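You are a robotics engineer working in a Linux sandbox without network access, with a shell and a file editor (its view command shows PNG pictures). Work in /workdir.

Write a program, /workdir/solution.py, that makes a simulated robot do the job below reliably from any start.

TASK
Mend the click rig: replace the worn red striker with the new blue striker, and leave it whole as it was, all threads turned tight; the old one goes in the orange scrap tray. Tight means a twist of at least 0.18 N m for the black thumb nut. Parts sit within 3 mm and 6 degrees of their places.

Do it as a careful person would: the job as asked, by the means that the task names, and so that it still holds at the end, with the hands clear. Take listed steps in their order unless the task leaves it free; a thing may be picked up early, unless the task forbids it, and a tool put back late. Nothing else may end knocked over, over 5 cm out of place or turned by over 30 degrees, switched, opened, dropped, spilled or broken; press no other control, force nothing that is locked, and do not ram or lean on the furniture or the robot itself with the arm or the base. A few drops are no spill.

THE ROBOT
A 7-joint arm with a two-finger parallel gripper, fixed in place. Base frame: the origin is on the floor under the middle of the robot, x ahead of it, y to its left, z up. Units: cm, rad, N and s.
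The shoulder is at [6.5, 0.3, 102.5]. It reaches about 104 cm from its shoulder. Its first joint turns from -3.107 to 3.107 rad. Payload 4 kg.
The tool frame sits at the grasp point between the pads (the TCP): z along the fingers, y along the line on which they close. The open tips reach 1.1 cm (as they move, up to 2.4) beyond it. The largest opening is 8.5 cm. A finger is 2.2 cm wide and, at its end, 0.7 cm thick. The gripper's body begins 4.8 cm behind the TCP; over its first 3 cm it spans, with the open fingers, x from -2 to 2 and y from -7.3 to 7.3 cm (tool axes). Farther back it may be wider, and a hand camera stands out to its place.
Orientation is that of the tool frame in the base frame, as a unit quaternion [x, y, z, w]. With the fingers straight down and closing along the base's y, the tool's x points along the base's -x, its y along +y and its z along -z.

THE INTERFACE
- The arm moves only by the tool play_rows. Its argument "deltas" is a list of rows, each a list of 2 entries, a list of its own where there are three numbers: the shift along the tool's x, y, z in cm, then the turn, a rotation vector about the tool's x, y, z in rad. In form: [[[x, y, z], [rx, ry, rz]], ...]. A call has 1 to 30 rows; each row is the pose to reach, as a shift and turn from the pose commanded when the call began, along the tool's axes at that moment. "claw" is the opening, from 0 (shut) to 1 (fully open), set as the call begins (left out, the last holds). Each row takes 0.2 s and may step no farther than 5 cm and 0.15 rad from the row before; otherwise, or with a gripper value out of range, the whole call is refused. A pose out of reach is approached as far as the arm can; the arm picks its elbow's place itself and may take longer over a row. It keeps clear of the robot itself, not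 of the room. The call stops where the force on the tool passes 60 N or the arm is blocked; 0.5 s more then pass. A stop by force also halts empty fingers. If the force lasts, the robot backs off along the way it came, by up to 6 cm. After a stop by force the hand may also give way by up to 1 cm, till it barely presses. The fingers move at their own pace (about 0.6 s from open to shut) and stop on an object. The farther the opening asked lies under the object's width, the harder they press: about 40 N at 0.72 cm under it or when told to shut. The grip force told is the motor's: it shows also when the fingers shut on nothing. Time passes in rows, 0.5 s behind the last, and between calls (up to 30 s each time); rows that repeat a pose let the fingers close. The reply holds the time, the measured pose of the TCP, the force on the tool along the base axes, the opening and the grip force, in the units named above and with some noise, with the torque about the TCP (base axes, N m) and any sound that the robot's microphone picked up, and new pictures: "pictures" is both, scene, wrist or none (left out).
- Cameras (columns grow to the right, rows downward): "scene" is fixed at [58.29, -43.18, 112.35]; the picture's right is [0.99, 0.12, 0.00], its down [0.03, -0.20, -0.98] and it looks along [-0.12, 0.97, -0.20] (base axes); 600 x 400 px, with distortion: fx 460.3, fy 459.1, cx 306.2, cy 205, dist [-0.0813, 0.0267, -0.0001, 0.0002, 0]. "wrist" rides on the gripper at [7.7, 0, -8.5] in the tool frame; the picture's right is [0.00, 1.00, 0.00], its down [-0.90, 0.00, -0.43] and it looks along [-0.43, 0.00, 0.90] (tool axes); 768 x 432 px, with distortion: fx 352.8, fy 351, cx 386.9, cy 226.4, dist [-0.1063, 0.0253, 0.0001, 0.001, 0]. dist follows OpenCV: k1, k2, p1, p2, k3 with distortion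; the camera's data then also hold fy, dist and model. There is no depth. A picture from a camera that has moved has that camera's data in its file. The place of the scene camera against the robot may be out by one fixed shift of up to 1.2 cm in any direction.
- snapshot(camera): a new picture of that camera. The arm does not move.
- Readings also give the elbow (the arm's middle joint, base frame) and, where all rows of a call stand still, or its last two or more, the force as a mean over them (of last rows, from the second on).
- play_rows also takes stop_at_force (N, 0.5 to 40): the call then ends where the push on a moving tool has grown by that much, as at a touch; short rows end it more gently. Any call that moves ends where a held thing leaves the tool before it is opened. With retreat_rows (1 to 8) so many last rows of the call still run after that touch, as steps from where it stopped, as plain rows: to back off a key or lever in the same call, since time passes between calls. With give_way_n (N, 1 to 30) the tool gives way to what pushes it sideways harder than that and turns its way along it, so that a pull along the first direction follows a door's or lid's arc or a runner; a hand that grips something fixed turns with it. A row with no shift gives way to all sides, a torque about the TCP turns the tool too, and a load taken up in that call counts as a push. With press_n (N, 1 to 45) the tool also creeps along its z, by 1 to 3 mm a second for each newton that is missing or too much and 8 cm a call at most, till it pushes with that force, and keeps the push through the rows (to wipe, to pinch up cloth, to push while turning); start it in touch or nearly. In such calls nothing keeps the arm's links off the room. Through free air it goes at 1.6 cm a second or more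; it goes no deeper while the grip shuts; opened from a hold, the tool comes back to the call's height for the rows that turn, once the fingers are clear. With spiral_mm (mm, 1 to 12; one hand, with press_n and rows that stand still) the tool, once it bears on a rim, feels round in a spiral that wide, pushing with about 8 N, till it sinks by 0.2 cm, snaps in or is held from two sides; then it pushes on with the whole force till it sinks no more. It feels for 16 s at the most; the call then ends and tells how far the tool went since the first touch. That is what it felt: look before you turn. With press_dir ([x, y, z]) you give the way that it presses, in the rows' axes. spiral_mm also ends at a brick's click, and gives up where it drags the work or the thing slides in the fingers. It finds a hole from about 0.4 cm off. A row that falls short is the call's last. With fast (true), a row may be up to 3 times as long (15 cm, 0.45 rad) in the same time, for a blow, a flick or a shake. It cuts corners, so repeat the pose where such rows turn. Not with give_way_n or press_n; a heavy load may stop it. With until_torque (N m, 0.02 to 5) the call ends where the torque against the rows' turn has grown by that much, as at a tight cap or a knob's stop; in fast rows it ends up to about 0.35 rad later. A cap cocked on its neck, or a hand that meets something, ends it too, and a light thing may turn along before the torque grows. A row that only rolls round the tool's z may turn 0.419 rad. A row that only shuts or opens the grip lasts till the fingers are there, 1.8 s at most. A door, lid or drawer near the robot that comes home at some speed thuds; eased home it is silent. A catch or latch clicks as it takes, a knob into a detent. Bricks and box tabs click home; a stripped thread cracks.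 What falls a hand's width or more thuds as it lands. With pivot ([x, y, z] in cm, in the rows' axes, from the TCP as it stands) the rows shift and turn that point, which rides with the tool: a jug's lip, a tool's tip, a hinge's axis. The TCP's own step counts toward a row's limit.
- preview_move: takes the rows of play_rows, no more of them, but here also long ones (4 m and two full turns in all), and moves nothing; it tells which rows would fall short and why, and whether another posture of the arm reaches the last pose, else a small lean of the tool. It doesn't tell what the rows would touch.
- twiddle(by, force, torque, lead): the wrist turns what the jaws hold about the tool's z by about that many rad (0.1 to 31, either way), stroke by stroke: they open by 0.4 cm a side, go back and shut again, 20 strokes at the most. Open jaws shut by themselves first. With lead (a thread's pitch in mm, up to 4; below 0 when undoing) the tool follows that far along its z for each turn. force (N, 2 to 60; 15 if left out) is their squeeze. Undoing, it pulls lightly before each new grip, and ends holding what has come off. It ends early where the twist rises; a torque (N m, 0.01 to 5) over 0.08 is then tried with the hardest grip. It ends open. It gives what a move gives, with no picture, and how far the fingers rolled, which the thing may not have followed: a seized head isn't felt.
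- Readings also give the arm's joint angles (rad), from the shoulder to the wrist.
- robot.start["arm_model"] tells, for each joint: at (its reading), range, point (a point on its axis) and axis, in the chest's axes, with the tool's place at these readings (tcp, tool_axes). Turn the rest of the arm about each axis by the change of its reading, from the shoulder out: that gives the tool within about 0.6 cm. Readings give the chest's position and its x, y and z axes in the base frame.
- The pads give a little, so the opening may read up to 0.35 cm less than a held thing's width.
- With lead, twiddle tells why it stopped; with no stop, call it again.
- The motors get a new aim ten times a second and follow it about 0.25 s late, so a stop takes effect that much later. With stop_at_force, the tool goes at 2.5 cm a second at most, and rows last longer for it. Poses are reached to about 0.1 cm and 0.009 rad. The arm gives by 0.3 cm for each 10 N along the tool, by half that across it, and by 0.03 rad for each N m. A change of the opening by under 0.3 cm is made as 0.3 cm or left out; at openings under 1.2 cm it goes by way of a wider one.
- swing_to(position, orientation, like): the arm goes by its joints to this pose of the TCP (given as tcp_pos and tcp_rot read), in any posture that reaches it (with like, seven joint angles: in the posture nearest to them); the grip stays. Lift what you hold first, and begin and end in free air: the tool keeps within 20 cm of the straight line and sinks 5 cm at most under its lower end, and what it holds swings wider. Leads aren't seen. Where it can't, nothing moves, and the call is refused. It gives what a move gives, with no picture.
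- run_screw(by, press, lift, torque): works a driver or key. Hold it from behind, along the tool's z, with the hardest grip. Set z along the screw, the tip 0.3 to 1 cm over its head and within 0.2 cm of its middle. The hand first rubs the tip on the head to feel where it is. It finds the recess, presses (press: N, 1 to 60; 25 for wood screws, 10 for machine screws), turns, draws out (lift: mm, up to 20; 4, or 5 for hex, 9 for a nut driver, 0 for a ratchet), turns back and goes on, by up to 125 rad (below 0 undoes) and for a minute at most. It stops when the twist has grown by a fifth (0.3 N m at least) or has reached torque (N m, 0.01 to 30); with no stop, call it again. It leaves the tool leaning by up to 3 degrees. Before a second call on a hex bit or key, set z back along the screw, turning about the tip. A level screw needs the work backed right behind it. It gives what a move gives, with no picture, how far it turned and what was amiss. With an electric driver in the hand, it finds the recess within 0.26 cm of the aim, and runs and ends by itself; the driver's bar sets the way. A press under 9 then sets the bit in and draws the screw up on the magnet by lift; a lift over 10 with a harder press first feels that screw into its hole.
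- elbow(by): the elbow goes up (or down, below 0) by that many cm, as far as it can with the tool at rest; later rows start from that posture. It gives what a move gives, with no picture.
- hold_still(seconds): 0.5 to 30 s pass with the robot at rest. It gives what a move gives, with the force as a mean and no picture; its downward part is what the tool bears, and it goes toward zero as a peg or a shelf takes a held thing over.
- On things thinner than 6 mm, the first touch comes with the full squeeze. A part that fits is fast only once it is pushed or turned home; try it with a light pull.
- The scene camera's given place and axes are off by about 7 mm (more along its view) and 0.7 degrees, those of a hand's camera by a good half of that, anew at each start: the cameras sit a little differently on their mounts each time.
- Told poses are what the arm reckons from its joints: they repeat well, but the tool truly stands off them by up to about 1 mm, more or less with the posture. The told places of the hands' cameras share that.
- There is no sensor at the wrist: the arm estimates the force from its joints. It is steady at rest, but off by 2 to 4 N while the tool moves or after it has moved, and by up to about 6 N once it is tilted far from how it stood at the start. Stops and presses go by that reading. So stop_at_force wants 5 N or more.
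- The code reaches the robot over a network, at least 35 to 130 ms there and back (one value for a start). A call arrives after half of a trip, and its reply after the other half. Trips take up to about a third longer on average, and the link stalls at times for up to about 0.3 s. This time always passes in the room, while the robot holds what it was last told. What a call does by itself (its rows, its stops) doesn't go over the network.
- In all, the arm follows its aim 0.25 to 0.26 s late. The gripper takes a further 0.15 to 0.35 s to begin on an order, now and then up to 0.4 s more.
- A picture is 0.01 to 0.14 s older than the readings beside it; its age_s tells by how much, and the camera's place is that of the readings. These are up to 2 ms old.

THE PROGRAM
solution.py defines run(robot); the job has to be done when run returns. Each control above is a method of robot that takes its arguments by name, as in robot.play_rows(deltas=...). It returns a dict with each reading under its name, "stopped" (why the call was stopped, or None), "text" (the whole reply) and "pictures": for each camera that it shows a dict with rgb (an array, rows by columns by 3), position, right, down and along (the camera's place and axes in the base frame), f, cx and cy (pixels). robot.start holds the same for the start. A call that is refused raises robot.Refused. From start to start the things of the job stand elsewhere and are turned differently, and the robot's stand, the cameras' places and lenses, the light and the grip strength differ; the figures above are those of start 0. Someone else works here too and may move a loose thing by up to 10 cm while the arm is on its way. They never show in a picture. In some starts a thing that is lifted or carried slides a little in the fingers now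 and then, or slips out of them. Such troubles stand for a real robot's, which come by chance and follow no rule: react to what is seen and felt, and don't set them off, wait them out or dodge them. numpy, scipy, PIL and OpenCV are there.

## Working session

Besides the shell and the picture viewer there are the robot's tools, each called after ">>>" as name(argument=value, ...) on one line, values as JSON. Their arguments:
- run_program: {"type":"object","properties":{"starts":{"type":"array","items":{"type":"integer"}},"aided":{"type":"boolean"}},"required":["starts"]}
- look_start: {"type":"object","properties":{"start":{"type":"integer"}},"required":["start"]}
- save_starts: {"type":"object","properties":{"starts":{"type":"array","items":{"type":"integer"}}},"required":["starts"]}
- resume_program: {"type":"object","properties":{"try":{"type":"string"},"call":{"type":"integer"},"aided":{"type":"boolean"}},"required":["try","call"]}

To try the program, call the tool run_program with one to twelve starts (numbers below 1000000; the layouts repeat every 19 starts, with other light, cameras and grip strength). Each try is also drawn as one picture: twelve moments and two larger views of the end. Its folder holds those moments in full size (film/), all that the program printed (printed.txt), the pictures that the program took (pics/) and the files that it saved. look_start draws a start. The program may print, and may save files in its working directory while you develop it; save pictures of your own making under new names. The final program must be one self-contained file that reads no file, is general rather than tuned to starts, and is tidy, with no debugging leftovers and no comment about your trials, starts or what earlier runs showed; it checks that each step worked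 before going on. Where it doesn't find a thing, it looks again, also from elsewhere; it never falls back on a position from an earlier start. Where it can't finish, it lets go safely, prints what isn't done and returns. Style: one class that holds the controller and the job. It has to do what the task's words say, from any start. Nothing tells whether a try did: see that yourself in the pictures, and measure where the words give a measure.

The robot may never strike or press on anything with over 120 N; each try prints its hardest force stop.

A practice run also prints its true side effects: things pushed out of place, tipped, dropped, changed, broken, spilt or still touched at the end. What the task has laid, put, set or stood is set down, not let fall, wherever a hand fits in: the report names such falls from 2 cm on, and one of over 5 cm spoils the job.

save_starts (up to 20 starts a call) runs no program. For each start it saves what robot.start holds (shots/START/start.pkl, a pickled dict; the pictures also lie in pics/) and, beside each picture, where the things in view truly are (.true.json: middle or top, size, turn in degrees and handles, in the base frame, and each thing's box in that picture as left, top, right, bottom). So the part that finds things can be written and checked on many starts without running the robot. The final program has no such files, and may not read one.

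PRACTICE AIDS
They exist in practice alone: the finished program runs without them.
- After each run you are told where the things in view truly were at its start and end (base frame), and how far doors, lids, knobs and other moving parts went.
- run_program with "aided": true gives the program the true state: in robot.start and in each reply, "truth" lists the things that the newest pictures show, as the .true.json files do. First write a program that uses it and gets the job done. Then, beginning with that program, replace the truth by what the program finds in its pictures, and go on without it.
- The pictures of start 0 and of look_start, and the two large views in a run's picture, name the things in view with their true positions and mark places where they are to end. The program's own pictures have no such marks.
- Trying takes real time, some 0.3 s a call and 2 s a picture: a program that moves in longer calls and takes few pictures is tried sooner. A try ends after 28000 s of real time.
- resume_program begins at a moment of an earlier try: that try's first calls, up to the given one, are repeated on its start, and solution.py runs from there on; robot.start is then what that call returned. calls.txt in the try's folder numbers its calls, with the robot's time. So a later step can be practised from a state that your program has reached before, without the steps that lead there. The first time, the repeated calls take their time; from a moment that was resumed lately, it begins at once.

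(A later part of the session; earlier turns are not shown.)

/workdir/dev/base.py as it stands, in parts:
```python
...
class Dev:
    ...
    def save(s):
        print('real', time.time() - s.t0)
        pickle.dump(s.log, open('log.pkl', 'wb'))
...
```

>>> run_program(starts=[900,901,902,903,904,905,906,907,908,909,910,911])

```text
start 900: the program ran to its end; ended at 1285 s after 333 calls; force stops 0; side effects: none; picture: runs/047_start900/film.png
truly, at the start (base frame, cm): new blue striker middle [71.8, 17.3, 79.0], turned -45.0 degrees; blue striker middle [54.5, 28.9, 82.4], turned -45.0 degrees; orange buffer middle [52.3, 31.2, 85.5], turned -45.0 degrees; orange buffer middle [54.5, 28.9, 85.5], turned -45.0 degrees; white coil block middle [53.4, 30.1, 87.7], turned -45.0 degrees; yellow clamp bar middle [53.4, 30.1, 89.3], turned -45.0 degrees; black thumb nut middle [47.2, 36.3, 90.4], turned -45.0 degrees; black thumb nut middle [59.6, 23.8, 90.4], turned -45.0 degrees; worn red striker middle [52.3, 31.2, 82.4], turned -45.0 degrees; orange scrap tray top [37.8, 51.3, 75.4], turned -45.0 degrees; orange scrap tray middle [37.8, 51.3, 76.2], turned -45.0 degrees; right mouse button middle [53.3, 32.5, 78.9], turned to -0.0 degrees (shut 0.0, open 1.0); left mouse button middle [55.9, 30.0, 78.9], turned to -0.0 degrees (shut 0.0, open 1.0)
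truly, at the end (base frame, cm): new blue striker middle [52.3, 31.2, 82.4], turned -45.0 degrees; blue striker middle [54.5, 28.9, 82.4], turned -45.0 degrees; orange buffer middle [52.2, 31.3, 85.5], turned -45.0 degrees; orange buffer middle [54.5, 28.9, 85.5], turned -45.0 degrees; white coil block middle [53.5, 30.0, 87.7], turned -45.0 degrees; yellow clamp bar middle [53.4, 30.0, 89.3], turned -45.0 degrees; black thumb nut middle [47.2, 36.3, 90.4], turned 27.0 degrees; black thumb nut middle [59.6, 23.8, 90.4], turned -5.0 degrees; worn red striker middle [36.6, 51.5, 76.2], turned 91.0 degrees; orange scrap tray top [37.8, 51.3, 75.4], turned -45.0 degrees; left mouse button middle [55.9, 30.0, 78.9], turned to -0.0 degrees (shut 0.0, open 1.0); right mouse button middle [53.3, 32.5, 78.9], turned to -0.0 degrees (shut 0.0, open 1.0); finished mouse middle [56.5, 33.1, 78.1], turned -45.0 degrees; white palm cover middle [59.2, 35.9, 78.6], turned -45.0 degrees; orange scrap tray middle [37.8, 51.3, 76.2], turned -45.0 degrees; leaflet middle [74.3, 51.0, 88.3], turned -65.0 degrees
truly, parts that move: right mouse button turns from 0 (shut) to 1 (open) degrees: -0 at the start, -0 to -0 on the way, -0 at the end; left mouse button turns from 0 (shut) to 1 (open) degrees: -0 at the start, -0 to -0 on the way, -0 at the end; yellow speed button slides from 0 (shut) to 1 (open) mm: -0 at the start, -0 to -0 on the way, -0 at the end; yellow thumb button slides from 0 (shut) to 1 (open) mm: -0 at the start, -0 to -0 on the way, -0 at the end; scroll wheel turns from 0 (shut) to 360 (open) degrees: -0 at the start, -0 to -0 on the way, -0 at the end
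the rig is mended and the worn striker lies in the tray

start 901: the program ran to its end; ended at 1297 s after 345 calls; force stops 0; side effects: none; picture: runs/047_start901/film.png
truly, at the start (base frame, cm): new blue striker middle [71.8, 17.3, 79.0], turned -45.0 degrees; blue striker middle [54.5, 28.9, 82.4], turned -45.0 degrees; orange buffer middle [52.3, 31.2, 85.5], turned -45.0 degrees; orange buffer middle [54.5, 28.9, 85.5], turned -45.0 degrees; white coil block middle [53.4, 30.1, 87.7], turned -45.0 degrees; yellow clamp bar middle [53.4, 30.1, 89.3], turned -45.0 degrees; black thumb nut middle [47.2, 36.3, 90.4], turned -45.0 degrees; black thumb nut middle [59.6, 23.8, 90.4], turned -45.0 degrees; worn red striker middle [52.3, 31.2, 82.4], turned -45.0 degrees; orange scrap tray top [37.8, 51.3, 75.4], turned -45.0 degrees; right mouse button middle [53.3, 32.5, 78.9], turned to -0.0 degrees (shut 0.0, open 1.0); scroll wheel middle [54.0, 30.7, 78.6], turned to -0.0 degrees (shut 0.0, open 360.0); left mouse button middle [55.9, 30.0, 78.9], turned to -0.0 degrees (shut 0.0, open 1.0); finished mouse middle [56.5, 33.1, 78.1], turned -45.0 degrees
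truly, at the end (base frame, cm): new blue striker middle [52.3, 31.2, 82.4], turned -45.0 degrees; blue striker middle [54.5, 28.9, 82.4], turned -45.0 degrees; orange buffer middle [52.3, 31.1, 85.5], turned -45.0 degrees; orange buffer middle [54.5, 28.9, 85.5], turned -45.0 degrees; white coil block middle [53.4, 30.1, 87.7], turned -45.0 degrees; yellow clamp bar middle [53.4, 30.0, 89.3], turned -45.0 degrees; black thumb nut middle [47.2, 36.3, 90.4], turned 34.0 degrees; black thumb nut middle [59.6, 23.8, 90.4], turned -12.0 degrees; worn red striker middle [36.7, 51.4, 76.2], turned -90.0 degrees; orange scrap tray top [37.8, 51.3, 75.4], turned -45.0 degrees; scroll wheel middle [54.0, 30.7, 78.6], turned to -0.0 degrees (shut 0.0, open 360.0); right mouse button middle [53.3, 32.5, 78.9], turned to -0.0 degrees (shut 0.0, open 1.0); left mouse button middle [55.9, 30.0, 78.9], turned to -0.0 degrees (shut 0.0, open 1.0); finished mouse middle [56.5, 33.1, 78.1], turned -45.0 degrees; white palm cover middle [59.2, 35.9, 78.6], turned -45.0 degrees; orange scrap tray middle [37.8, 51.3, 76.2], turned -45.0 degrees
truly, parts that move: right mouse button turns from 0 (shut) to 1 (open) degrees: -0 at the start, -0 to -0 on the way, -0 at the end; scroll wheel turns from 0 (shut) to 360 (open) degrees: -0 at the start, -0 to -0 on the way, -0 at the end; left mouse button turns from 0 (shut) to 1 (open) degrees: -0 at the start, -0 to -0 on the way, -0 at the end; yellow speed button slides from 0 (shut) to 1 (open) mm: -0 at the start, -0 to -0 on the way, -0 at the end; yellow thumb button slides from 0 (shut) to 1 (open) mm: -0 at the start, -0 to -0 on the way, -0 at the end
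the rig is mended and the worn striker lies in the tray

start 902: the program ran to its end; ended at 1348 s after 375 calls; force stops 0; side effects: none; picture: runs/047_start902/film.png
truly, at the start (base frame, cm): new blue striker middle [71.8, 17.3, 79.0], turned -45.0 degrees; blue striker middle [54.5, 28.9, 82.4], turned -45.0 degrees; white coil block middle [53.4, 30.1, 87.7], turned -45.0 degrees; yellow clamp bar middle [53.4, 30.1, 89.3], turned -45.0 degrees; black thumb nut middle [47.2, 36.3, 90.4], turned -45.0 degrees; black thumb nut middle [59.6, 23.8, 90.4], turned -45.0 degrees; worn red striker middle [52.3, 31.2, 82.4], turned -45.0 degrees; orange scrap tray top [37.8, 51.3, 75.4], turned -45.0 degrees
truly, at the end (base frame, cm): new blue striker middle [52.3, 31.2, 82.4], turned -45.0 degrees; blue striker middle [54.5, 28.9, 82.4], turned -45.0 degrees; white coil block middle [53.4, 30.0, 87.7], turned -45.0 degrees; yellow clamp bar middle [53.3, 30.0, 89.3], turned -45.0 degrees; black thumb nut middle [47.2, 36.3, 90.4], turned 33.0 degrees; black thumb nut middle [59.6, 23.8, 90.4], turned -11.0 degrees; worn red striker middle [36.7, 52.2, 76.2], turned 87.0 degrees; orange scrap tray top [37.8, 51.3, 75.4], turned -45.0 degrees; right mouse button middle [53.3, 32.5, 78.9], turned to -0.0 degrees (shut 0.0, open 1.0); left mouse button middle [55.9, 30.0, 78.9], turned to -0.0 degrees (shut 0.0, open 1.0); finished mouse middle [56.5, 33.1, 78.1], turned -45.0 degrees; white palm cover middle [59.2, 35.9, 78.6], turned -45.0 degrees; orange scrap tray middle [37.8, 51.3, 76.2], turned -45.0 degrees; leaflet middle [65.4, 55.0, 88.3], turned -48.0 degrees
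truly, parts that move: right mouse button turns from 0 (shut) to 1 (open) degrees: -0 at the start, -0 to -0 on the way, -0 at the end; left mouse button turns from 0 (shut) to 1 (open) degrees: -0 at the start, -0 to -0 on the way, -0 at the end; yellow speed button slides from 0 (shut) to 1 (open) mm: -0 at the start, -0 to -0 on the way, -0 at the end; yellow thumb button slides from 0 (shut) to 1 (open) mm: -0 at the start, -0 to -0 on the way, -0 at the end; scroll wheel turns from 0 (shut) to 360 (open) degrees: -0 at the start, -0 to -0 on the way, -0 at the end
trying again: the coil block is no longer where it was seen
the rig is mended and the worn striker lies in the tray

start 903: the program ran to its end; ended at 1309 s after 344 calls; force stops 0; side effects: none; picture: runs/047_start903/film.png
truly, at the start (base frame, cm): new blue striker middle [64.7, 31.5, 79.0], turned -45.0 degrees; blue striker middle [47.4, 43.1, 82.4], turned -45.0 degrees; orange buffer middle [45.2, 45.3, 85.5], turned -45.0 degrees; orange buffer middle [47.4, 43.1, 85.5], turned -45.0 degrees; white coil block middle [46.3, 44.2, 87.7], turned -45.0 degrees; yellow clamp bar middle [46.3, 44.2, 89.3], turned -45.0 degrees; black thumb nut middle [40.1, 50.4, 90.4], turned -45.0 degrees; black thumb nut middle [52.5, 38.0, 90.4], turned -45.0 degrees; worn red striker middle [45.2, 45.3, 82.4], turned -45.0 degrees; orange scrap tray top [34.6, 58.5, 75.4], turned -125.0 degrees
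truly, at the end (base frame, cm): new blue striker middle [45.2, 45.3, 82.4], turned -45.0 degrees; blue striker middle [47.4, 43.1, 82.4], turned -45.0 degrees; orange buffer middle [45.2, 45.3, 85.5], turned -45.0 degrees; orange buffer middle [47.4, 43.1, 85.5], turned -45.0 degrees; white coil block middle [46.3, 44.2, 87.7], turned -45.0 degrees; yellow clamp bar middle [46.3, 44.2, 89.3], turned -45.0 degrees; black thumb nut middle [40.1, 50.4, 90.4], turned 53.0 degrees; black thumb nut middle [52.5, 38.0, 90.4], turned 7.0 degrees; worn red striker middle [33.6, 58.3, 76.2], turned 116.0 degrees; orange scrap tray top [34.6, 58.5, 75.4], turned -125.0 degrees; right mouse button middle [46.2, 46.7, 78.9], turned to -0.0 degrees (shut 0.0, open 1.0); left mouse button middle [48.8, 44.1, 78.9], turned to -0.0 degrees (shut 0.0, open 1.0); finished mouse middle [49.4, 47.3, 78.1], turned -45.0 degrees; white palm cover middle [52.1, 50.0, 78.6], turned -45.0 degrees; orange scrap tray middle [34.6, 58.5, 76.2], turned -125.0 degrees; leaflet middle [62.8, 70.2, 88.3], turned -33.0 degrees
truly, parts that move: right mouse button turns from 0 (shut) to 1 (open) degrees: -0 at the start, -0 to -0 on the way, -0 at the end; left mouse button turns from 0 (shut) to 1 (open) degrees: -0 at the start, -0 to -0 on the way, -0 at the end; yellow speed button slides from 0 (shut) to 1 (open) mm: -0 at the start, -0 to -0 on the way, -0 at the end; yellow thumb button slides from 0 (shut) to 1 (open) mm: -0 at the start, -0 to -0 on the way, -0 at the end; scroll wheel turns from 0 (shut) to 360 (open) degrees: -0 at the start, -0 to -0 on the way, -0 at the end
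the rig is mended and the worn striker lies in the tray

start 904: the program ran to its end; ended at 935 s after 288 calls; force stops 0; side effects: none; picture: runs/047_start904/film.png
truly, at the start (base frame, cm): new blue striker middle [71.8, 17.3, 79.0], turned -45.0 degrees; blue striker middle [54.5, 28.9, 82.4], turned -45.0 degrees; orange buffer middle [52.3, 31.2, 85.5], turned -45.0 degrees; orange buffer middle [54.5, 28.9, 85.5], turned -45.0 degrees; white coil block middle [53.4, 30.1, 87.7], turned -45.0 degrees; yellow clamp bar middle [53.4, 30.1, 89.3], turned -45.0 degrees; black thumb nut middle [47.2, 36.3, 90.4], turned -45.0 degrees; black thumb nut middle [59.6, 23.8, 90.4], turned -45.0 degrees; worn red striker middle [52.3, 31.2, 82.4], turned -45.0 degrees; orange scrap tray top [37.8, 51.3, 75.4], turned -45.0 degrees
truly, at the end (base frame, cm): new blue striker middle [52.3, 31.2, 82.4], turned -46.0 degrees; blue striker middle [54.5, 28.9, 82.4], turned -45.0 degrees; orange buffer middle [46.3, 27.7, 75.7], turned 23.0 degrees; orange buffer middle [54.5, 28.9, 85.5], turned -45.0 degrees; white coil block middle [45.3, 21.9, 76.3], turned -45.0 degrees; yellow clamp bar middle [40.3, 16.9, 75.3], turned -45.0 degrees; black thumb nut middle [28.2, 38.9, 75.8], turned 44.0 degrees; black thumb nut middle [58.0, 9.2, 75.8], turned 0.0 degrees; worn red striker middle [36.7, 51.9, 76.2], turned 88.0 degrees; orange scrap tray top [37.8, 51.3, 75.4], turned -45.0 degrees; right mouse button middle [53.3, 32.5, 78.9], turned to -0.0 degrees (shut 0.0, open 1.0); left mouse button middle [55.9, 30.0, 78.9], turned to -0.0 degrees (shut 0.0, open 1.0); yellow speed button middle [55.8, 32.4, 79.6], slid to -0.0 (shut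 0.0, open 0.1); yellow thumb button middle [57.8, 30.1, 78.4], slid to -0.0 (shut 0.0, open 0.1); frosted light guide middle [57.2, 33.9, 79.0], turned -45.0 degrees; finished mouse middle [56.5, 33.1, 78.1], turned -45.0 degrees
truly, parts that move: right mouse button turns from 0 (shut) to 1 (open) degrees: -0 at the start, -0 to -0 on the way, -0 at the end; left mouse button turns from 0 (shut) to 1 (open) degrees: -0 at the start, -0 to -0 on the way, -0 at the end; yellow speed button slides from 0 (shut) to 1 (open) mm: -0 at the start, -0 to -0 on the way, -0 at the end; yellow thumb button slides from 0 (shut) to 1 (open) mm: -0 at the start, -0 to -0 on the way, -0 at the end; scroll wheel turns from 0 (shut) to 360 (open) degrees: -0 at the start, -0 to -0 on the way, -0 at the end
trying again: the buffer slipped out of the fingers
trying again: there was no room to take the buffer
trying again: there was no room to take the buffer
trying again: the fingers met something beside the buffer
trying again: the fingers met something beside the buffer
trying again: the fingers met something beside the buffer
stopped: the same step went wrong again and again. Not done: put on the buffer; put on the coil block; put on the clamp bar; tighten the left thumb nut; tighten the right thumb nut

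start 905: the program ran to its end; ended at 1313 s after 365 calls; force stops 0; side effects: none; picture: runs/047_start905/film.png
truly, at the start (base frame, cm): new blue striker middle [68.2, 20.9, 79.0], turned -45.0 degrees; blue striker middle [51.0, 32.5, 82.4], turned -45.0 degrees; orange buffer middle [48.7, 34.7, 85.5], turned -45.0 degrees; orange buffer middle [51.0, 32.5, 85.5], turned -45.0 degrees; white coil block middle [49.9, 33.6, 87.7], turned -45.0 degrees; yellow clamp bar middle [49.9, 33.6, 89.3], turned -45.0 degrees; black thumb nut middle [43.6, 39.8, 90.4], turned -45.0 degrees; black thumb nut middle [56.1, 27.4, 90.4], turned -45.0 degrees; worn red striker middle [48.7, 34.7, 82.4], turned -45.0 degrees; orange scrap tray top [34.3, 54.8, 75.4], turned -45.0 degrees; right mouse button middle [49.8, 36.1, 78.9], turned to -0.0 degrees (shut 0.0, open 1.0)
truly, at the end (base frame, cm): new blue striker middle [48.7, 34.7, 82.4], turned -55.0 degrees; blue striker middle [51.0, 32.5, 82.4], turned -45.0 degrees; orange buffer middle [48.7, 34.6, 85.5], turned -45.0 degrees; orange buffer middle [51.0, 32.5, 85.5], turned -45.0 degrees; white coil block middle [49.8, 33.6, 87.7], turned -45.0 degrees; yellow clamp bar middle [49.9, 33.6, 89.3], turned -45.0 degrees; black thumb nut middle [43.6, 39.8, 90.4], turned 33.0 degrees; black thumb nut middle [56.1, 27.4, 90.4], turned -24.0 degrees; worn red striker middle [33.1, 54.7, 76.2], turned -89.0 degrees; orange scrap tray top [34.3, 54.8, 75.4], turned -45.0 degrees; left mouse button middle [52.3, 33.5, 78.9], turned to -0.0 degrees (shut 0.0, open 1.0); right mouse button middle [49.8, 36.1, 78.9], turned to -0.0 degrees (shut 0.0, open 1.0); finished mouse middle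 [52.9, 36.7, 78.1], turned -45.0 degrees; white palm cover middle [55.7, 39.4, 78.6], turned -45.0 degrees; orange scrap tray middle [34.3, 54.8, 76.2], turned -45.0 degrees
truly, parts that move: right mouse button turns from 0 (shut) to 1 (open) degrees: -0 at the start, -0 to -0 on the way, -0 at the end; left mouse button turns from 0 (shut) to 1 (open) degrees: -0 at the start, -0 to -0 on the way, -0 at the end; yellow speed button slides from 0 (shut) to 1 (open) mm: -0 at the start, -0 to -0 on the way, -0 at the end; yellow thumb button slides from 0 (shut) to 1 (open) mm: -0 at the start, -0 to -0 on the way, -0 at the end; scroll wheel turns from 0 (shut) to 360 (open) degrees: -0 at the start, -0 to -0 on the way, -0 at the end
trying again: the clamp bar slipped out of the fingers
the rig is mended and the worn striker lies in the tray

start 906: the program ran to its end; ended at 1294 s after 331 calls; force stops 0; side effects: none; picture: runs/047_start906/film.png
truly, at the start (base frame, cm): new blue striker middle [71.8, 17.3, 79.0], turned -45.0 degrees; blue striker middle [54.5, 28.9, 82.4], turned -45.0 degrees; orange buffer middle [52.3, 31.2, 85.5], turned -45.0 degrees; orange buffer middle [54.5, 28.9, 85.5], turned -45.0 degrees; white coil block middle [53.4, 30.1, 87.7], turned -45.0 degrees; yellow clamp bar middle [53.4, 30.1, 89.3], turned -45.0 degrees; black thumb nut middle [47.2, 36.3, 90.4], turned -45.0 degrees; black thumb nut middle [59.6, 23.8, 90.4], turned -45.0 degrees; worn red striker middle [52.3, 31.2, 82.4], turned -45.0 degrees; orange scrap tray top [37.8, 51.3, 75.4], turned -45.0 degrees
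truly, at the end (base frame, cm): new blue striker middle [52.3, 31.2, 82.4], turned -58.0 degrees; blue striker middle [54.5, 28.9, 82.4], turned -45.0 degrees; orange buffer middle [52.3, 31.2, 85.5], turned -45.0 degrees; orange buffer middle [54.5, 28.9, 85.5], turned -45.0 degrees; white coil block middle [53.4, 30.1, 87.7], turned -45.0 degrees; yellow clamp bar middle [53.4, 30.0, 89.3], turned -45.0 degrees; black thumb nut middle [47.2, 36.3, 90.4], turned 37.0 degrees; black thumb nut middle [59.6, 23.8, 90.4], turned -7.0 degrees; worn red striker middle [37.5, 52.2, 76.2], turned 84.0 degrees; orange scrap tray top [37.8, 51.3, 75.4], turned -45.0 degrees; left mouse button middle [55.9, 30.0, 78.9], turned to -0.0 degrees (shut 0.0, open 1.0); right mouse button middle [53.3, 32.5, 78.9], turned to -0.0 degrees (shut 0.0, open 1.0); finished mouse middle [56.5, 33.1, 78.1], turned -45.0 degrees; white palm cover middle [59.2, 35.9, 78.6], turned -45.0 degrees; orange scrap tray middle [37.8, 51.3, 76.2], turned -45.0 degrees; leaflet middle [67.1, 53.6, 88.3], turned -42.0 degrees
truly, parts that move: left mouse button turns from 0 (shut) to 1 (open) degrees: -0 at the start, -0 to -0 on the way, -0 at the end; right mouse button turns from 0 (shut) to 1 (open) degrees: -0 at the start, -0 to -0 on the way, -0 at the end; yellow speed button slides from 0 (shut) to 1 (open) mm: -0 at the start, -0 to -0 on the way, -0 at the end; yellow thumb button slides from 0 (shut) to 1 (open) mm: -0 at the start, -0 to -0 on the way, -0 at the end; scroll wheel turns from 0 (shut) to 360 (open) degrees: -0 at the start, -0 to -0 on the way, -0 at the end
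the rig is mended and the worn striker lies in the tray

start 907: the program ran to its end; ended at 1293 s after 353 calls; force stops 0; side effects: none; picture: runs/047_start907/film.png
truly, at the start (base frame, cm): new blue striker middle [58.0, -33.5, 79.0], turned -90.0 degrees; blue striker middle [54.0, -13.1, 82.4], turned -90.0 degrees; orange buffer middle [54.0, -9.9, 85.5], turned -90.0 degrees; orange buffer middle [54.0, -13.1, 85.5], turned -90.0 degrees; white coil block middle [54.0, -11.5, 87.7], turned -90.0 degrees; yellow clamp bar middle [54.0, -11.5, 89.3], turned -90.0 degrees; black thumb nut middle [54.0, -2.7, 90.4], turned -90.0 degrees; black thumb nut middle [54.0, -20.3, 90.4], turned -90.0 degrees; worn red striker middle [54.0, -9.9, 82.4], turned -90.0 degrees; orange scrap tray top [53.4, 6.4, 75.4], turned -16.0 degrees
truly, at the end (base frame, cm): new blue striker middle [54.0, -9.8, 82.4], turned -90.0 degrees; blue striker middle [54.0, -13.1, 82.4], turned -90.0 degrees; orange buffer middle [54.0, -9.9, 85.5], turned -66.0 degrees; orange buffer middle [54.0, -13.1, 85.5], turned -90.0 degrees; white coil block middle [54.1, -11.5, 87.7], turned -90.0 degrees; yellow clamp bar middle [54.0, -11.5, 89.3], turned -90.0 degrees; black thumb nut middle [54.0, -2.7, 90.4], turned -16.0 degrees; black thumb nut middle [54.0, -20.3, 90.4], turned -85.0 degrees; worn red striker middle [52.9, 7.4, 76.2], turned -153.0 degrees; orange scrap tray top [53.4, 6.3, 75.4], turned -16.0 degrees; left mouse button middle [55.7, -13.3, 78.9], turned to -0.0 degrees (shut 0.0, open 1.0); right mouse button middle [55.7, -9.7, 78.9], turned to -0.0 degrees (shut 0.0, open 1.0); finished mouse middle [58.4, -11.5, 78.1], turned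 -90.0 degrees; white palm cover middle [62.2, -11.5, 78.6], turned -90.0 degrees; orange scrap tray middle [53.4, 6.3, 76.2], turned -16.0 degrees
truly, parts that move: left mouse button turns from 0 (shut) to 1 (open) degrees: -0 at the start, -0 to -0 on the way, -0 at the end; right mouse button turns from 0 (shut) to 1 (open) degrees: -0 at the start, -0 to -0 on the way, -0 at the end; yellow speed button slides from 0 (shut) to 1 (open) mm: -0 at the start, -0 to -0 on the way, -0 at the end; yellow thumb button slides from 0 (shut) to 1 (open) mm: -0 at the start, -0 to -0 on the way, -0 at the end; scroll wheel turns from 0 (shut) to 360 (open) degrees: -0 at the start, -0 to -0 on the way, -0 at the end
trying again: the fingers missed the clamp bar
the rig is mended and the worn striker lies in the tray

start 908: the program ran to its end; ended at 1312 s after 331 calls; force stops 0; side effects: none; picture: runs/047_start908/film.png
truly, at the start (base frame, cm): new blue striker middle [71.8, 17.3, 79.0], turned -45.0 degrees; blue striker middle [54.5, 28.9, 82.4], turned -45.0 degrees; orange buffer middle [52.3, 31.2, 85.5], turned -45.0 degrees; orange buffer middle [54.5, 28.9, 85.5], turned -45.0 degrees; white coil block middle [53.4, 30.1, 87.7], turned -45.0 degrees; yellow clamp bar middle [53.4, 30.1, 89.3], turned -45.0 degrees; black thumb nut middle [47.2, 36.3, 90.4], turned -45.0 degrees; black thumb nut middle [59.6, 23.8, 90.4], turned -45.0 degrees; worn red striker middle [52.3, 31.2, 82.4], turned -45.0 degrees; orange scrap tray top [37.8, 51.3, 75.4], turned -45.0 degrees
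truly, at the end (base frame, cm): new blue striker middle [52.3, 31.2, 82.4], turned -45.0 degrees; blue striker middle [54.5, 28.9, 82.4], turned -45.0 degrees; orange buffer middle [52.3, 31.2, 85.5], turned -45.0 degrees; orange buffer middle [54.5, 28.9, 85.5], turned -45.0 degrees; white coil block middle [53.4, 30.1, 87.7], turned -45.0 degrees; yellow clamp bar middle [53.4, 30.1, 89.3], turned -45.0 degrees; black thumb nut middle [47.2, 36.3, 90.4], turned 35.0 degrees; black thumb nut middle [59.6, 23.8, 90.4], turned -27.0 degrees; worn red striker middle [36.6, 51.6, 76.2], turned -91.0 degrees; orange scrap tray top [37.8, 51.3, 75.4], turned -45.0 degrees; right mouse button middle [53.3, 32.5, 78.9], turned to -0.0 degrees (shut 0.0, open 1.0); left mouse button middle [55.9, 30.0, 78.9], turned to -0.0 degrees (shut 0.0, open 1.0); finished mouse middle [56.5, 33.1, 78.1], turned -45.0 degrees; white palm cover middle [59.2, 35.9, 78.6], turned -45.0 degrees; orange scrap tray middle [37.8, 51.3, 76.2], turned -45.0 degrees; leaflet middle [79.0, 48.0, 88.3], turned -63.0 degrees
truly, parts that move: left mouse button turns from 0 (shut) to 1 (open) degrees: -0 at the start, -0 to -0 on the way, -0 at the end; yellow speed button slides from 0 (shut) to 1 (open) mm: -0 at the start, -0 to -0 on the way, -0 at the end; right mouse button turns from 0 (shut) to 1 (open) degrees: -0 at the start, -0 to -0 on the way, -0 at the end; yellow thumb button slides from 0 (shut) to 1 (open) mm: -0 at the start, -0 to -0 on the way, -0 at the end; scroll wheel turns from 0 (shut) to 360 (open) degrees: -0 at the start, -0 to -0 on the way, -0 at the end
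the rig is mended and the worn striker lies in the tray

start 909: the program ran to its end; ended at 1410 s after 421 calls; force stops 0; side effects: none; picture: runs/047_start909/film.png
truly, at the start (base frame, cm): new blue striker middle [20.8, -75.3, 79.0], turned -135.0 degrees; blue striker middle [32.4, -58.1, 82.4], turned -135.0 degrees; orange buffer middle [34.7, -55.8, 85.5], turned -135.0 degrees; orange buffer middle [32.4, -58.1, 85.5], turned -135.0 degrees; white coil block middle [33.6, -56.9, 87.7], turned -135.0 degrees; yellow clamp bar middle [33.6, -56.9, 89.3], turned -135.0 degrees; black thumb nut middle [39.8, -50.7, 90.4], turned -135.0 degrees; black thumb nut middle [27.4, -63.2, 90.4], turned -135.0 degrees; worn red striker middle [34.7, -55.8, 82.4], turned -135.0 degrees; orange scrap tray top [54.8, -41.4, 75.4], turned -135.0 degrees
truly, at the end (base frame, cm): new blue striker middle [34.8, -55.8, 82.4], turned -119.0 degrees; blue striker middle [32.4, -58.1, 82.4], turned -135.0 degrees; orange buffer middle [34.7, -55.8, 85.5], turned -135.0 degrees; orange buffer middle [32.4, -58.1, 85.5], turned -135.0 degrees; white coil block middle [33.6, -56.9, 87.7], turned -135.0 degrees; yellow clamp bar middle [33.6, -56.9, 89.3], turned -135.0 degrees; black thumb nut middle [39.8, -50.7, 90.4], turned -76.0 degrees; black thumb nut middle [27.4, -63.2, 90.4], turned -167.0 degrees; worn red striker middle [55.0, -40.2, 76.2], turned 179.0 degrees; orange scrap tray top [54.8, -41.4, 75.4], turned -135.0 degrees; right mouse button middle [36.1, -56.8, 78.9], turned to -0.0 degrees (shut 0.0, open 1.0); left mouse button middle [33.5, -59.4, 78.9], turned to -0.0 degrees (shut 0.0, open 1.0); finished mouse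 middle [36.7, -60.0, 78.1], turned -135.0 degrees; white palm cover middle [39.4, -62.7, 78.6], turned -135.0 degrees; orange scrap tray middle [54.8, -41.4, 76.2], turned -135.0 degrees
truly, parts that move: left mouse button turns from 0 (shut) to 1 (open) degrees: -0 at the start, -0 to -0 on the way, -0 at the end; right mouse button turns from 0 (shut) to 1 (open) degrees: -0 at the start, -0 to -0 on the way, -0 at the end; yellow speed button slides from 0 (shut) to 1 (open) mm: -0 at the start, -0 to -0 on the way, -0 at the end; yellow thumb button slides from 0 (shut) to 1 (open) mm: -0 at the start, -0 to -0 on the way, -0 at the end; scroll wheel turns from 0 (shut) to 360 (open) degrees: -0 at the start, -0 to -0 on the way, -0 at the end
trying again: the new striker is no longer where it was seen
trying again: the new striker is no longer where it was seen
trying again: the new striker is no longer where it was seen
trying again: the right thumb nut slipped out of the fingers
the rig is mended and the worn striker lies in the tray

start 910: the program ran to its end; ended at 1300 s after 333 calls; force stops 0; side effects: none; picture: runs/047_start910/film.png
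truly, at the start (base frame, cm): new blue striker middle [82.4, 13.8, 79.0], turned -45.0 degrees; blue striker middle [65.1, 25.4, 82.4], turned -45.0 degrees; orange buffer middle [62.9, 27.6, 85.5], turned -45.0 degrees; orange buffer middle [65.1, 25.4, 85.5], turned -45.0 degrees; white coil block middle [64.0, 26.5, 87.7], turned -45.0 degrees; yellow clamp bar middle [64.0, 26.5, 89.3], turned -45.0 degrees; black thumb nut middle [57.8, 32.7, 90.4], turned -45.0 degrees; black thumb nut middle [70.2, 20.3, 90.4], turned -45.0 degrees; worn red striker middle [62.9, 27.6, 82.4], turned -45.0 degrees; orange scrap tray top [48.4, 47.7, 75.4], turned -45.0 degrees; orange scrap tray middle [48.4, 47.7, 76.2], turned -45.0 degrees
truly, at the end (base frame, cm): new blue striker middle [62.9, 27.7, 82.4], turned -30.0 degrees; blue striker middle [65.1, 25.4, 82.4], turned -45.0 degrees; orange buffer middle [62.9, 27.6, 85.5], turned -45.0 degrees; orange buffer middle [65.1, 25.4, 85.5], turned -45.0 degrees; white coil block middle [64.1, 26.5, 87.7], turned -45.0 degrees; yellow clamp bar middle [64.0, 26.5, 89.3], turned -45.0 degrees; black thumb nut middle [57.8, 32.7, 90.4], turned 13.0 degrees; black thumb nut middle [70.2, 20.3, 90.4], turned -27.0 degrees; worn red striker middle [47.4, 47.9, 76.2], turned -90.0 degrees; orange scrap tray top [48.4, 47.7, 75.4], turned -45.0 degrees; right mouse button middle [63.9, 29.0, 78.9], turned to -0.0 degrees (shut 0.0, open 1.0); left mouse button middle [66.5, 26.4, 78.9], turned to -0.0 degrees (shut 0.0, open 1.0); finished mouse middle [67.1, 29.6, 78.1], turned -45.0 degrees; white palm cover middle [69.8, 32.3, 78.6], turned -45.0 degrees; orange scrap tray middle [48.4, 47.7, 76.2], turned -45.0 degrees
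truly, parts that move: right mouse button turns from 0 (shut) to 1 (open) degrees: -0 at the start, -0 to -0 on the way, -0 at the end; yellow speed button slides from 0 (shut) to 1 (open) mm: -0 at the start, -0 to -0 on the way, -0 at the end; left mouse button turns from 0 (shut) to 1 (open) degrees: -0 at the start, -0 to -0 on the way, -0 at the end; yellow thumb button slides from 0 (shut) to 1 (open) mm: -0 at the start, -0 to -0 on the way, -0 at the end; scroll wheel turns from 0 (shut) to 360 (open) degrees: -0 at the start, -0 to -0 on the way, -0 at the end
the rig is mended and the worn striker lies in the tray

start 911: the program ran to its end; ended at 1313 s after 336 calls; force stops 0; side effects: none; picture: runs/047_start911/film.png
truly, at the start (base frame, cm): new blue striker middle [48.5, 63.0, 79.0], turned 0.0 degrees; blue striker middle [28.1, 59.0, 82.4], turned 0.0 degrees; white coil block middle [26.5, 59.0, 87.7], turned 0.0 degrees; yellow clamp bar middle [26.5, 59.0, 89.3], turned 0.0 degrees; black thumb nut middle [17.7, 59.0, 90.4], turned 0.0 degrees; black thumb nut middle [35.3, 59.0, 90.4], turned 0.0 degrees; worn red striker middle [24.9, 59.0, 82.4], turned 0.0 degrees; orange scrap tray top [0.5, 63.0, 75.4], turned 0.0 degrees
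truly, at the end (base frame, cm): new blue striker middle [24.9, 59.0, 82.4], turned 15.0 degrees; blue striker middle [28.1, 59.0, 82.4], turned 0.0 degrees; white coil block middle [26.5, 59.1, 87.7], turned 0.0 degrees; yellow clamp bar middle [26.5, 59.0, 89.3], turned 0.0 degrees; black thumb nut middle [17.7, 59.0, 90.4], turned 83.0 degrees; black thumb nut middle [35.3, 59.0, 90.4], turned 17.0 degrees; worn red striker middle [-0.5, 62.5, 76.2], turned 134.0 degrees; orange scrap tray top [0.5, 63.0, 75.4], turned 0.0 degrees; left mouse button middle [28.3, 60.7, 78.9], turned to -0.0 degrees (shut 0.0, open 1.0); right mouse button middle [24.7, 60.7, 78.9], turned to -0.0 degrees (shut 0.0, open 1.0); finished mouse middle [26.5, 63.3, 78.1], turned 0.0 degrees; white palm cover middle [26.5, 67.2, 78.6], turned 0.0 degrees; orange scrap tray middle [0.5, 63.0, 76.2], turned 0.0 degrees; leaflet middle [29.9, 88.9, 88.3], turned -1.0 degrees
truly, parts that move: left mouse button turns from 0 (shut) to 1 (open) degrees: -0 at the start, -0 to -0 on the way, -0 at the end; right mouse button turns from 0 (shut) to 1 (open) degrees: -0 at the start, -0 to -0 on the way, -0 at the end; yellow speed button slides from 0 (shut) to 1 (open) mm: -0 at the start, -0 to -0 on the way, -0 at the end; yellow thumb button slides from 0 (shut) to 1 (open) mm: -0 at the start, -0 to -0 on the way, -0 at the end; scroll wheel turns from 0 (shut) to 360 (open) degrees: -0 at the start, -0 to -0 on the way, -0 at the end
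the rig is mended and the worn striker lies in the tray
```

```bash
cd /workdir/runs/047_start904; ls; ls pics | wc -l; sed -n 205,290p calls.txt | cut -c1-190
```

```text
calls.txt
film
film.png
pics
printed.txt
solution.py
106
205 712.2 s play_rows
206 712.3 s snapshot
207 713.5 s play_rows
208 715.5 s swing_to
209 716.6 s hold_still
210 716.7 s snapshot
211 717.6 s play_rows
212 718.5 s swing_to
213 721.1 s play_rows
214 721.2 s snapshot
215 722.5 s play_rows
216 724.9 s play_rows
217 727.0 s play_rows
218 728.4 s play_rows
219 728.5 s preview_move
220 728.7 s preview_move
221 729.7 s play_rows
222 732.7 s play_rows
223 733.9 s play_rows
224 735.5 s play_rows
225 736.6 s play_rows
226 737.6 s swing_to
227 738.7 s hold_still
228 738.8 s snapshot
229 740.7 s play_rows
230 750.4 s swing_to
231 752.8 s play_rows
232 757.0 s play_rows
233 758.0 s play_rows
234 761.6 s play_rows
235 763.1 s play_rows
236 764.5 s play_rows
237 766.1 s play_rows
238 767.7 s play_rows
239 777.4 s swing_to
240 778.4 s hold_still
241 778.5 s snapshot
242 780.5 s play_rows
243 790.3 s swing_to
244 792.7 s play_rows
245 797.4 s play_rows
246 798.4 s play_rows
247 802.0 s play_rows
248 803.6 s play_rows
249 805.0 s play_rows
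250 806.5 s play_rows
251 808.1 s play_rows
252 817.8 s swing_to
253 818.9 s hold_still
254 819.0 s snapshot
255 820.8 s play_rows
256 834.1 s swing_to
257 836.7 s play_rows
258 836.8 s snapshot
259 838.0 s play_rows
260 840.1 s play_rows
261 841.4 s play_rows
262 843.0 s play_rows
263 844.9 s play_rows
264 857.6 s swing_to
265 858.7 s hold_still
266 858.8 s snapshot
267 860.3 s play_rows
268 873.3 s swing_to
269 875.9 s play_rows
270 876.0 s snapshot
271 877.3 s play_rows
272 879.3 s play_rows
273 880.6 s play_rows
274 882.2 s play_rows
275 884.0 s play_rows
276 896.8 s swing_to
277 897.9 s hold_still
278 897.9 s snapshot
279 899.0 s play_rows
280 911.9 s swing_to
281 914.5 s play_rows
282 914.6 s snapshot
283 915.9 s play_rows
284 918.0 s play_rows
285 919.3 s play_rows
286 920.9 s play_rows
287 922.7 s play_rows
288 935.3 s swing_to
```

View /workdir/runs/047_start904/film.png

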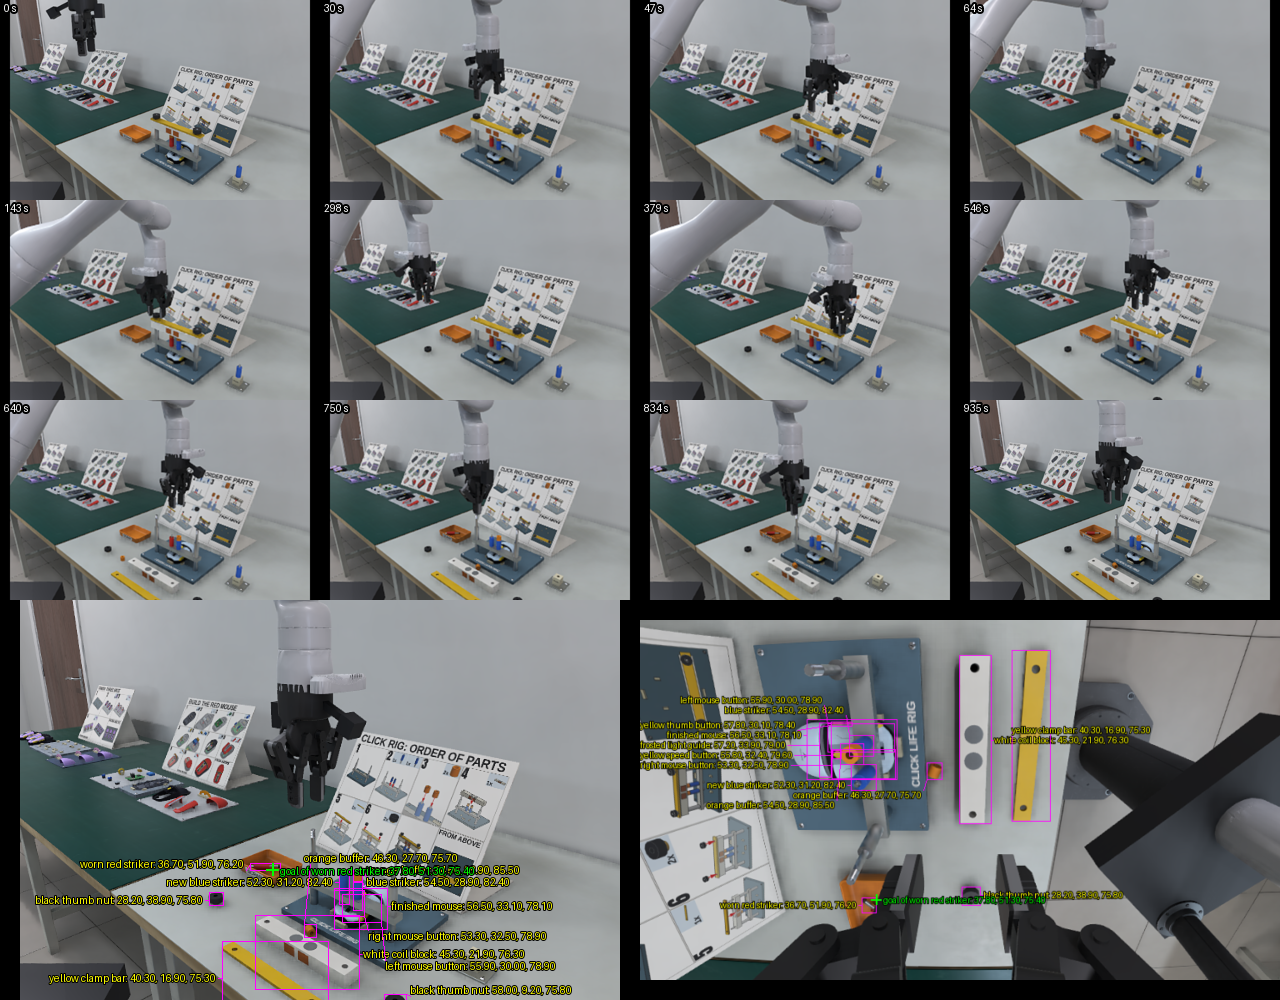

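```bash
cd /workdir/runs/047_start904; ls pics | tail -22 | tr '\n' ' '; python3 - <<'E'
from PIL import Image
import glob
f=sorted(glob.glob('pics/*wrist.png'))[-8:]
print(f)
W=Image.new('RGB',(1536,432*3))
for k,p in enumerate(f[:6]): W.paste(Image.open(p),((k%2)*768,(k//2)*432))
W.save('/tmp/a.png')
E
```

```text
230_wrist.json 230_wrist.png 234_wrist.json 234_wrist.png 238_wrist.json 238_wrist.png 252_wrist.json 252_wrist.png 266_wrist.json 266_wrist.png 280_wrist.json 280_wrist.png 285_wrist.json 285_wrist.png 293_wrist.json 293_wrist.png 297_wrist.json 297_wrist.png 306_wrist.json 306_wrist.png 310_wrist.json 310_wrist.png ['pics/252_wrist.png', 'pics/266_wrist.png', 'pics/280_wrist.png', 'pics/285_wrist.png', 'pics/293_wrist.png', 'pics/297_wrist.png', 'pics/306_wrist.png', 'pics/310_wrist.png']
```

View /tmp/a.png

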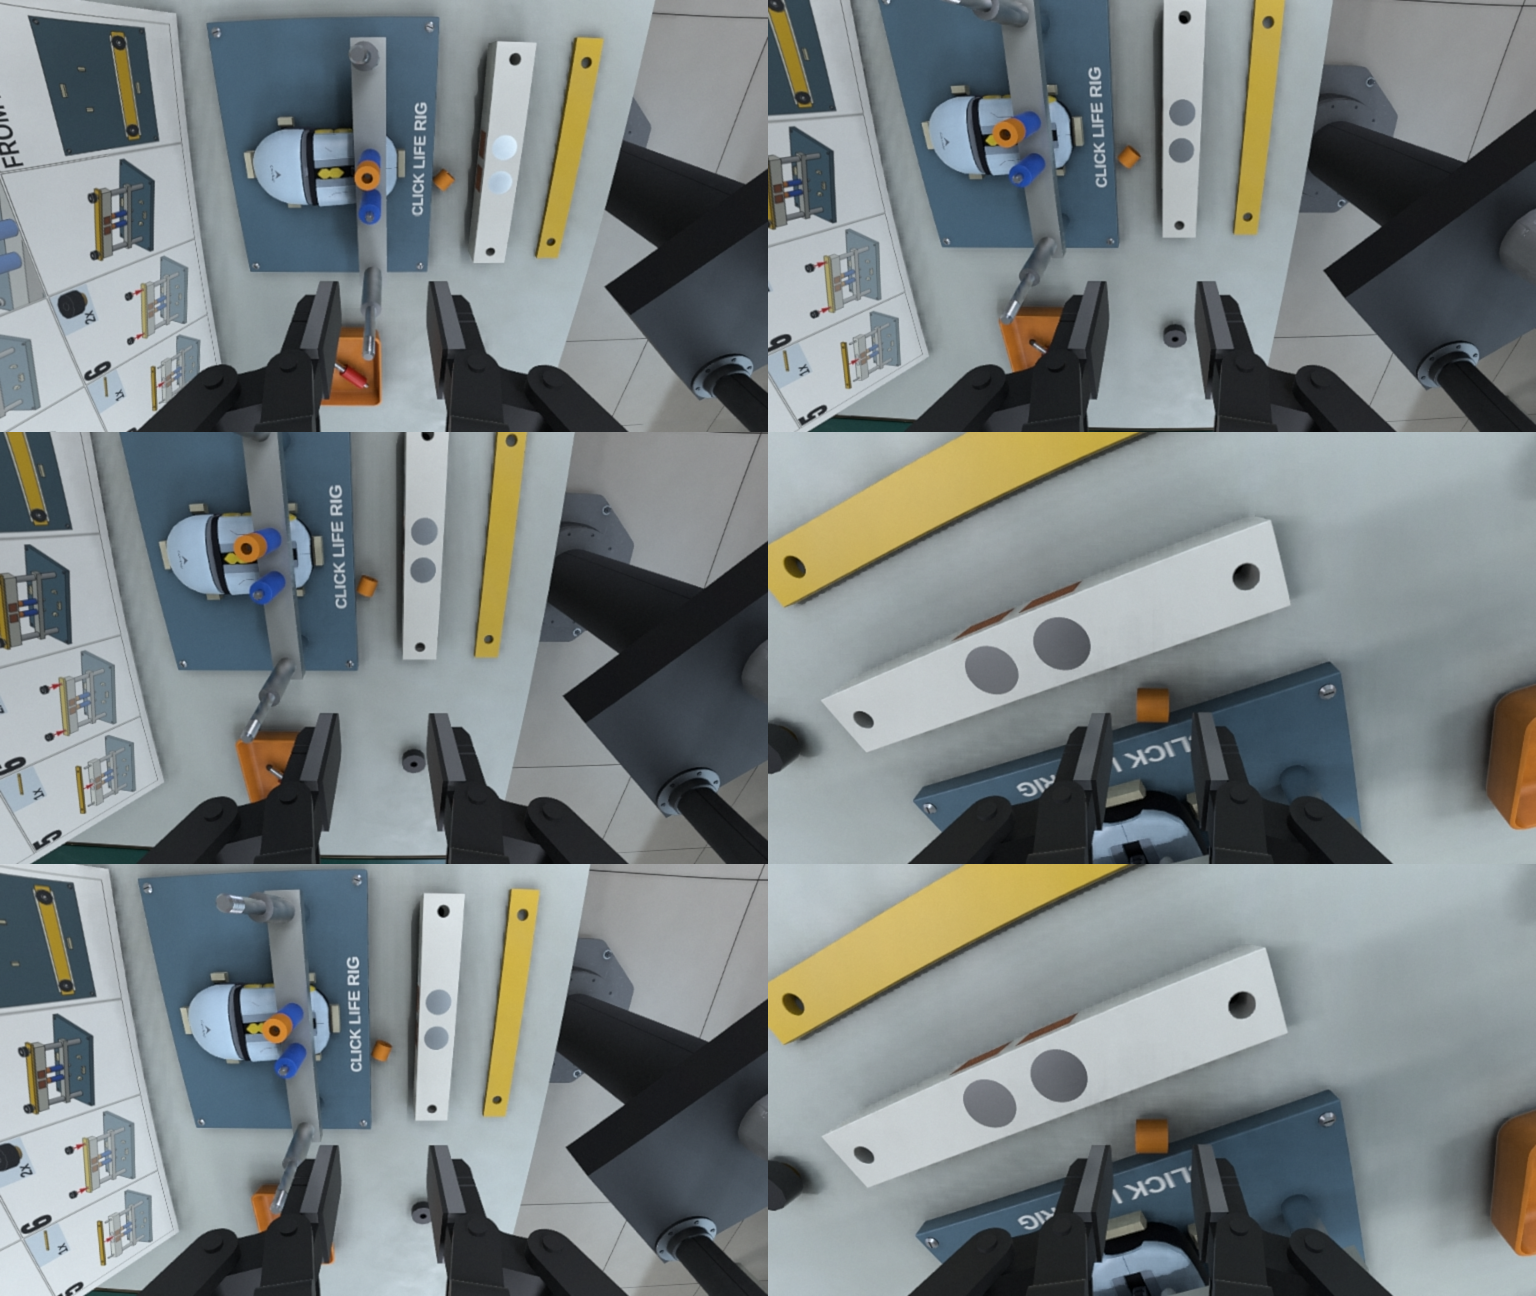

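```bash
cd /workdir/runs; python3 - <<'E'
from PIL import Image, ImageDraw
import glob,json
def sheet(run,lo,hi,out,cols=4,sc=0.5):
    f=[p for p in sorted(glob.glob(f'{run}/pics/*wrist.png')) if lo<=int(p.split('/')[-1][:3])<=hi]
    w,h=int(768*sc),int(432*sc); W=Image.new('RGB',(w*cols,h*((len(f)+cols-1)//cols)))
    for k,p in enumerate(f):
        im=Image.open(p).resize((w,h)); ImageDraw.Draw(im).text((4,4),p.split('/')[-1][:3],fill=(255,0,0)); W.paste(im,((k%cols)*w,(k//cols)*h))
    W.save(out)
sheet('047_start909',195,300,'/tmp/a.png')
E
cat 047_start909/pics/$(ls 047_start909/pics | grep wrist.json | sed -n 40p)
```

```text
{"position": [11.97, -70.95, 107.46], "right": [-0.7087, 0.7055, -0.0056], "down": [0.6349, 0.6412, 0.4311], "along": [0.3077, 0.3019, -0.9023], "f": 352.8, "cx": 386.9, "cy": 226.4, "fy": 351.0, "dist": [-0.1063, 0.0253, 0.0001, 0.001, 0], "model": "radial", "age_s": 0.048}
```

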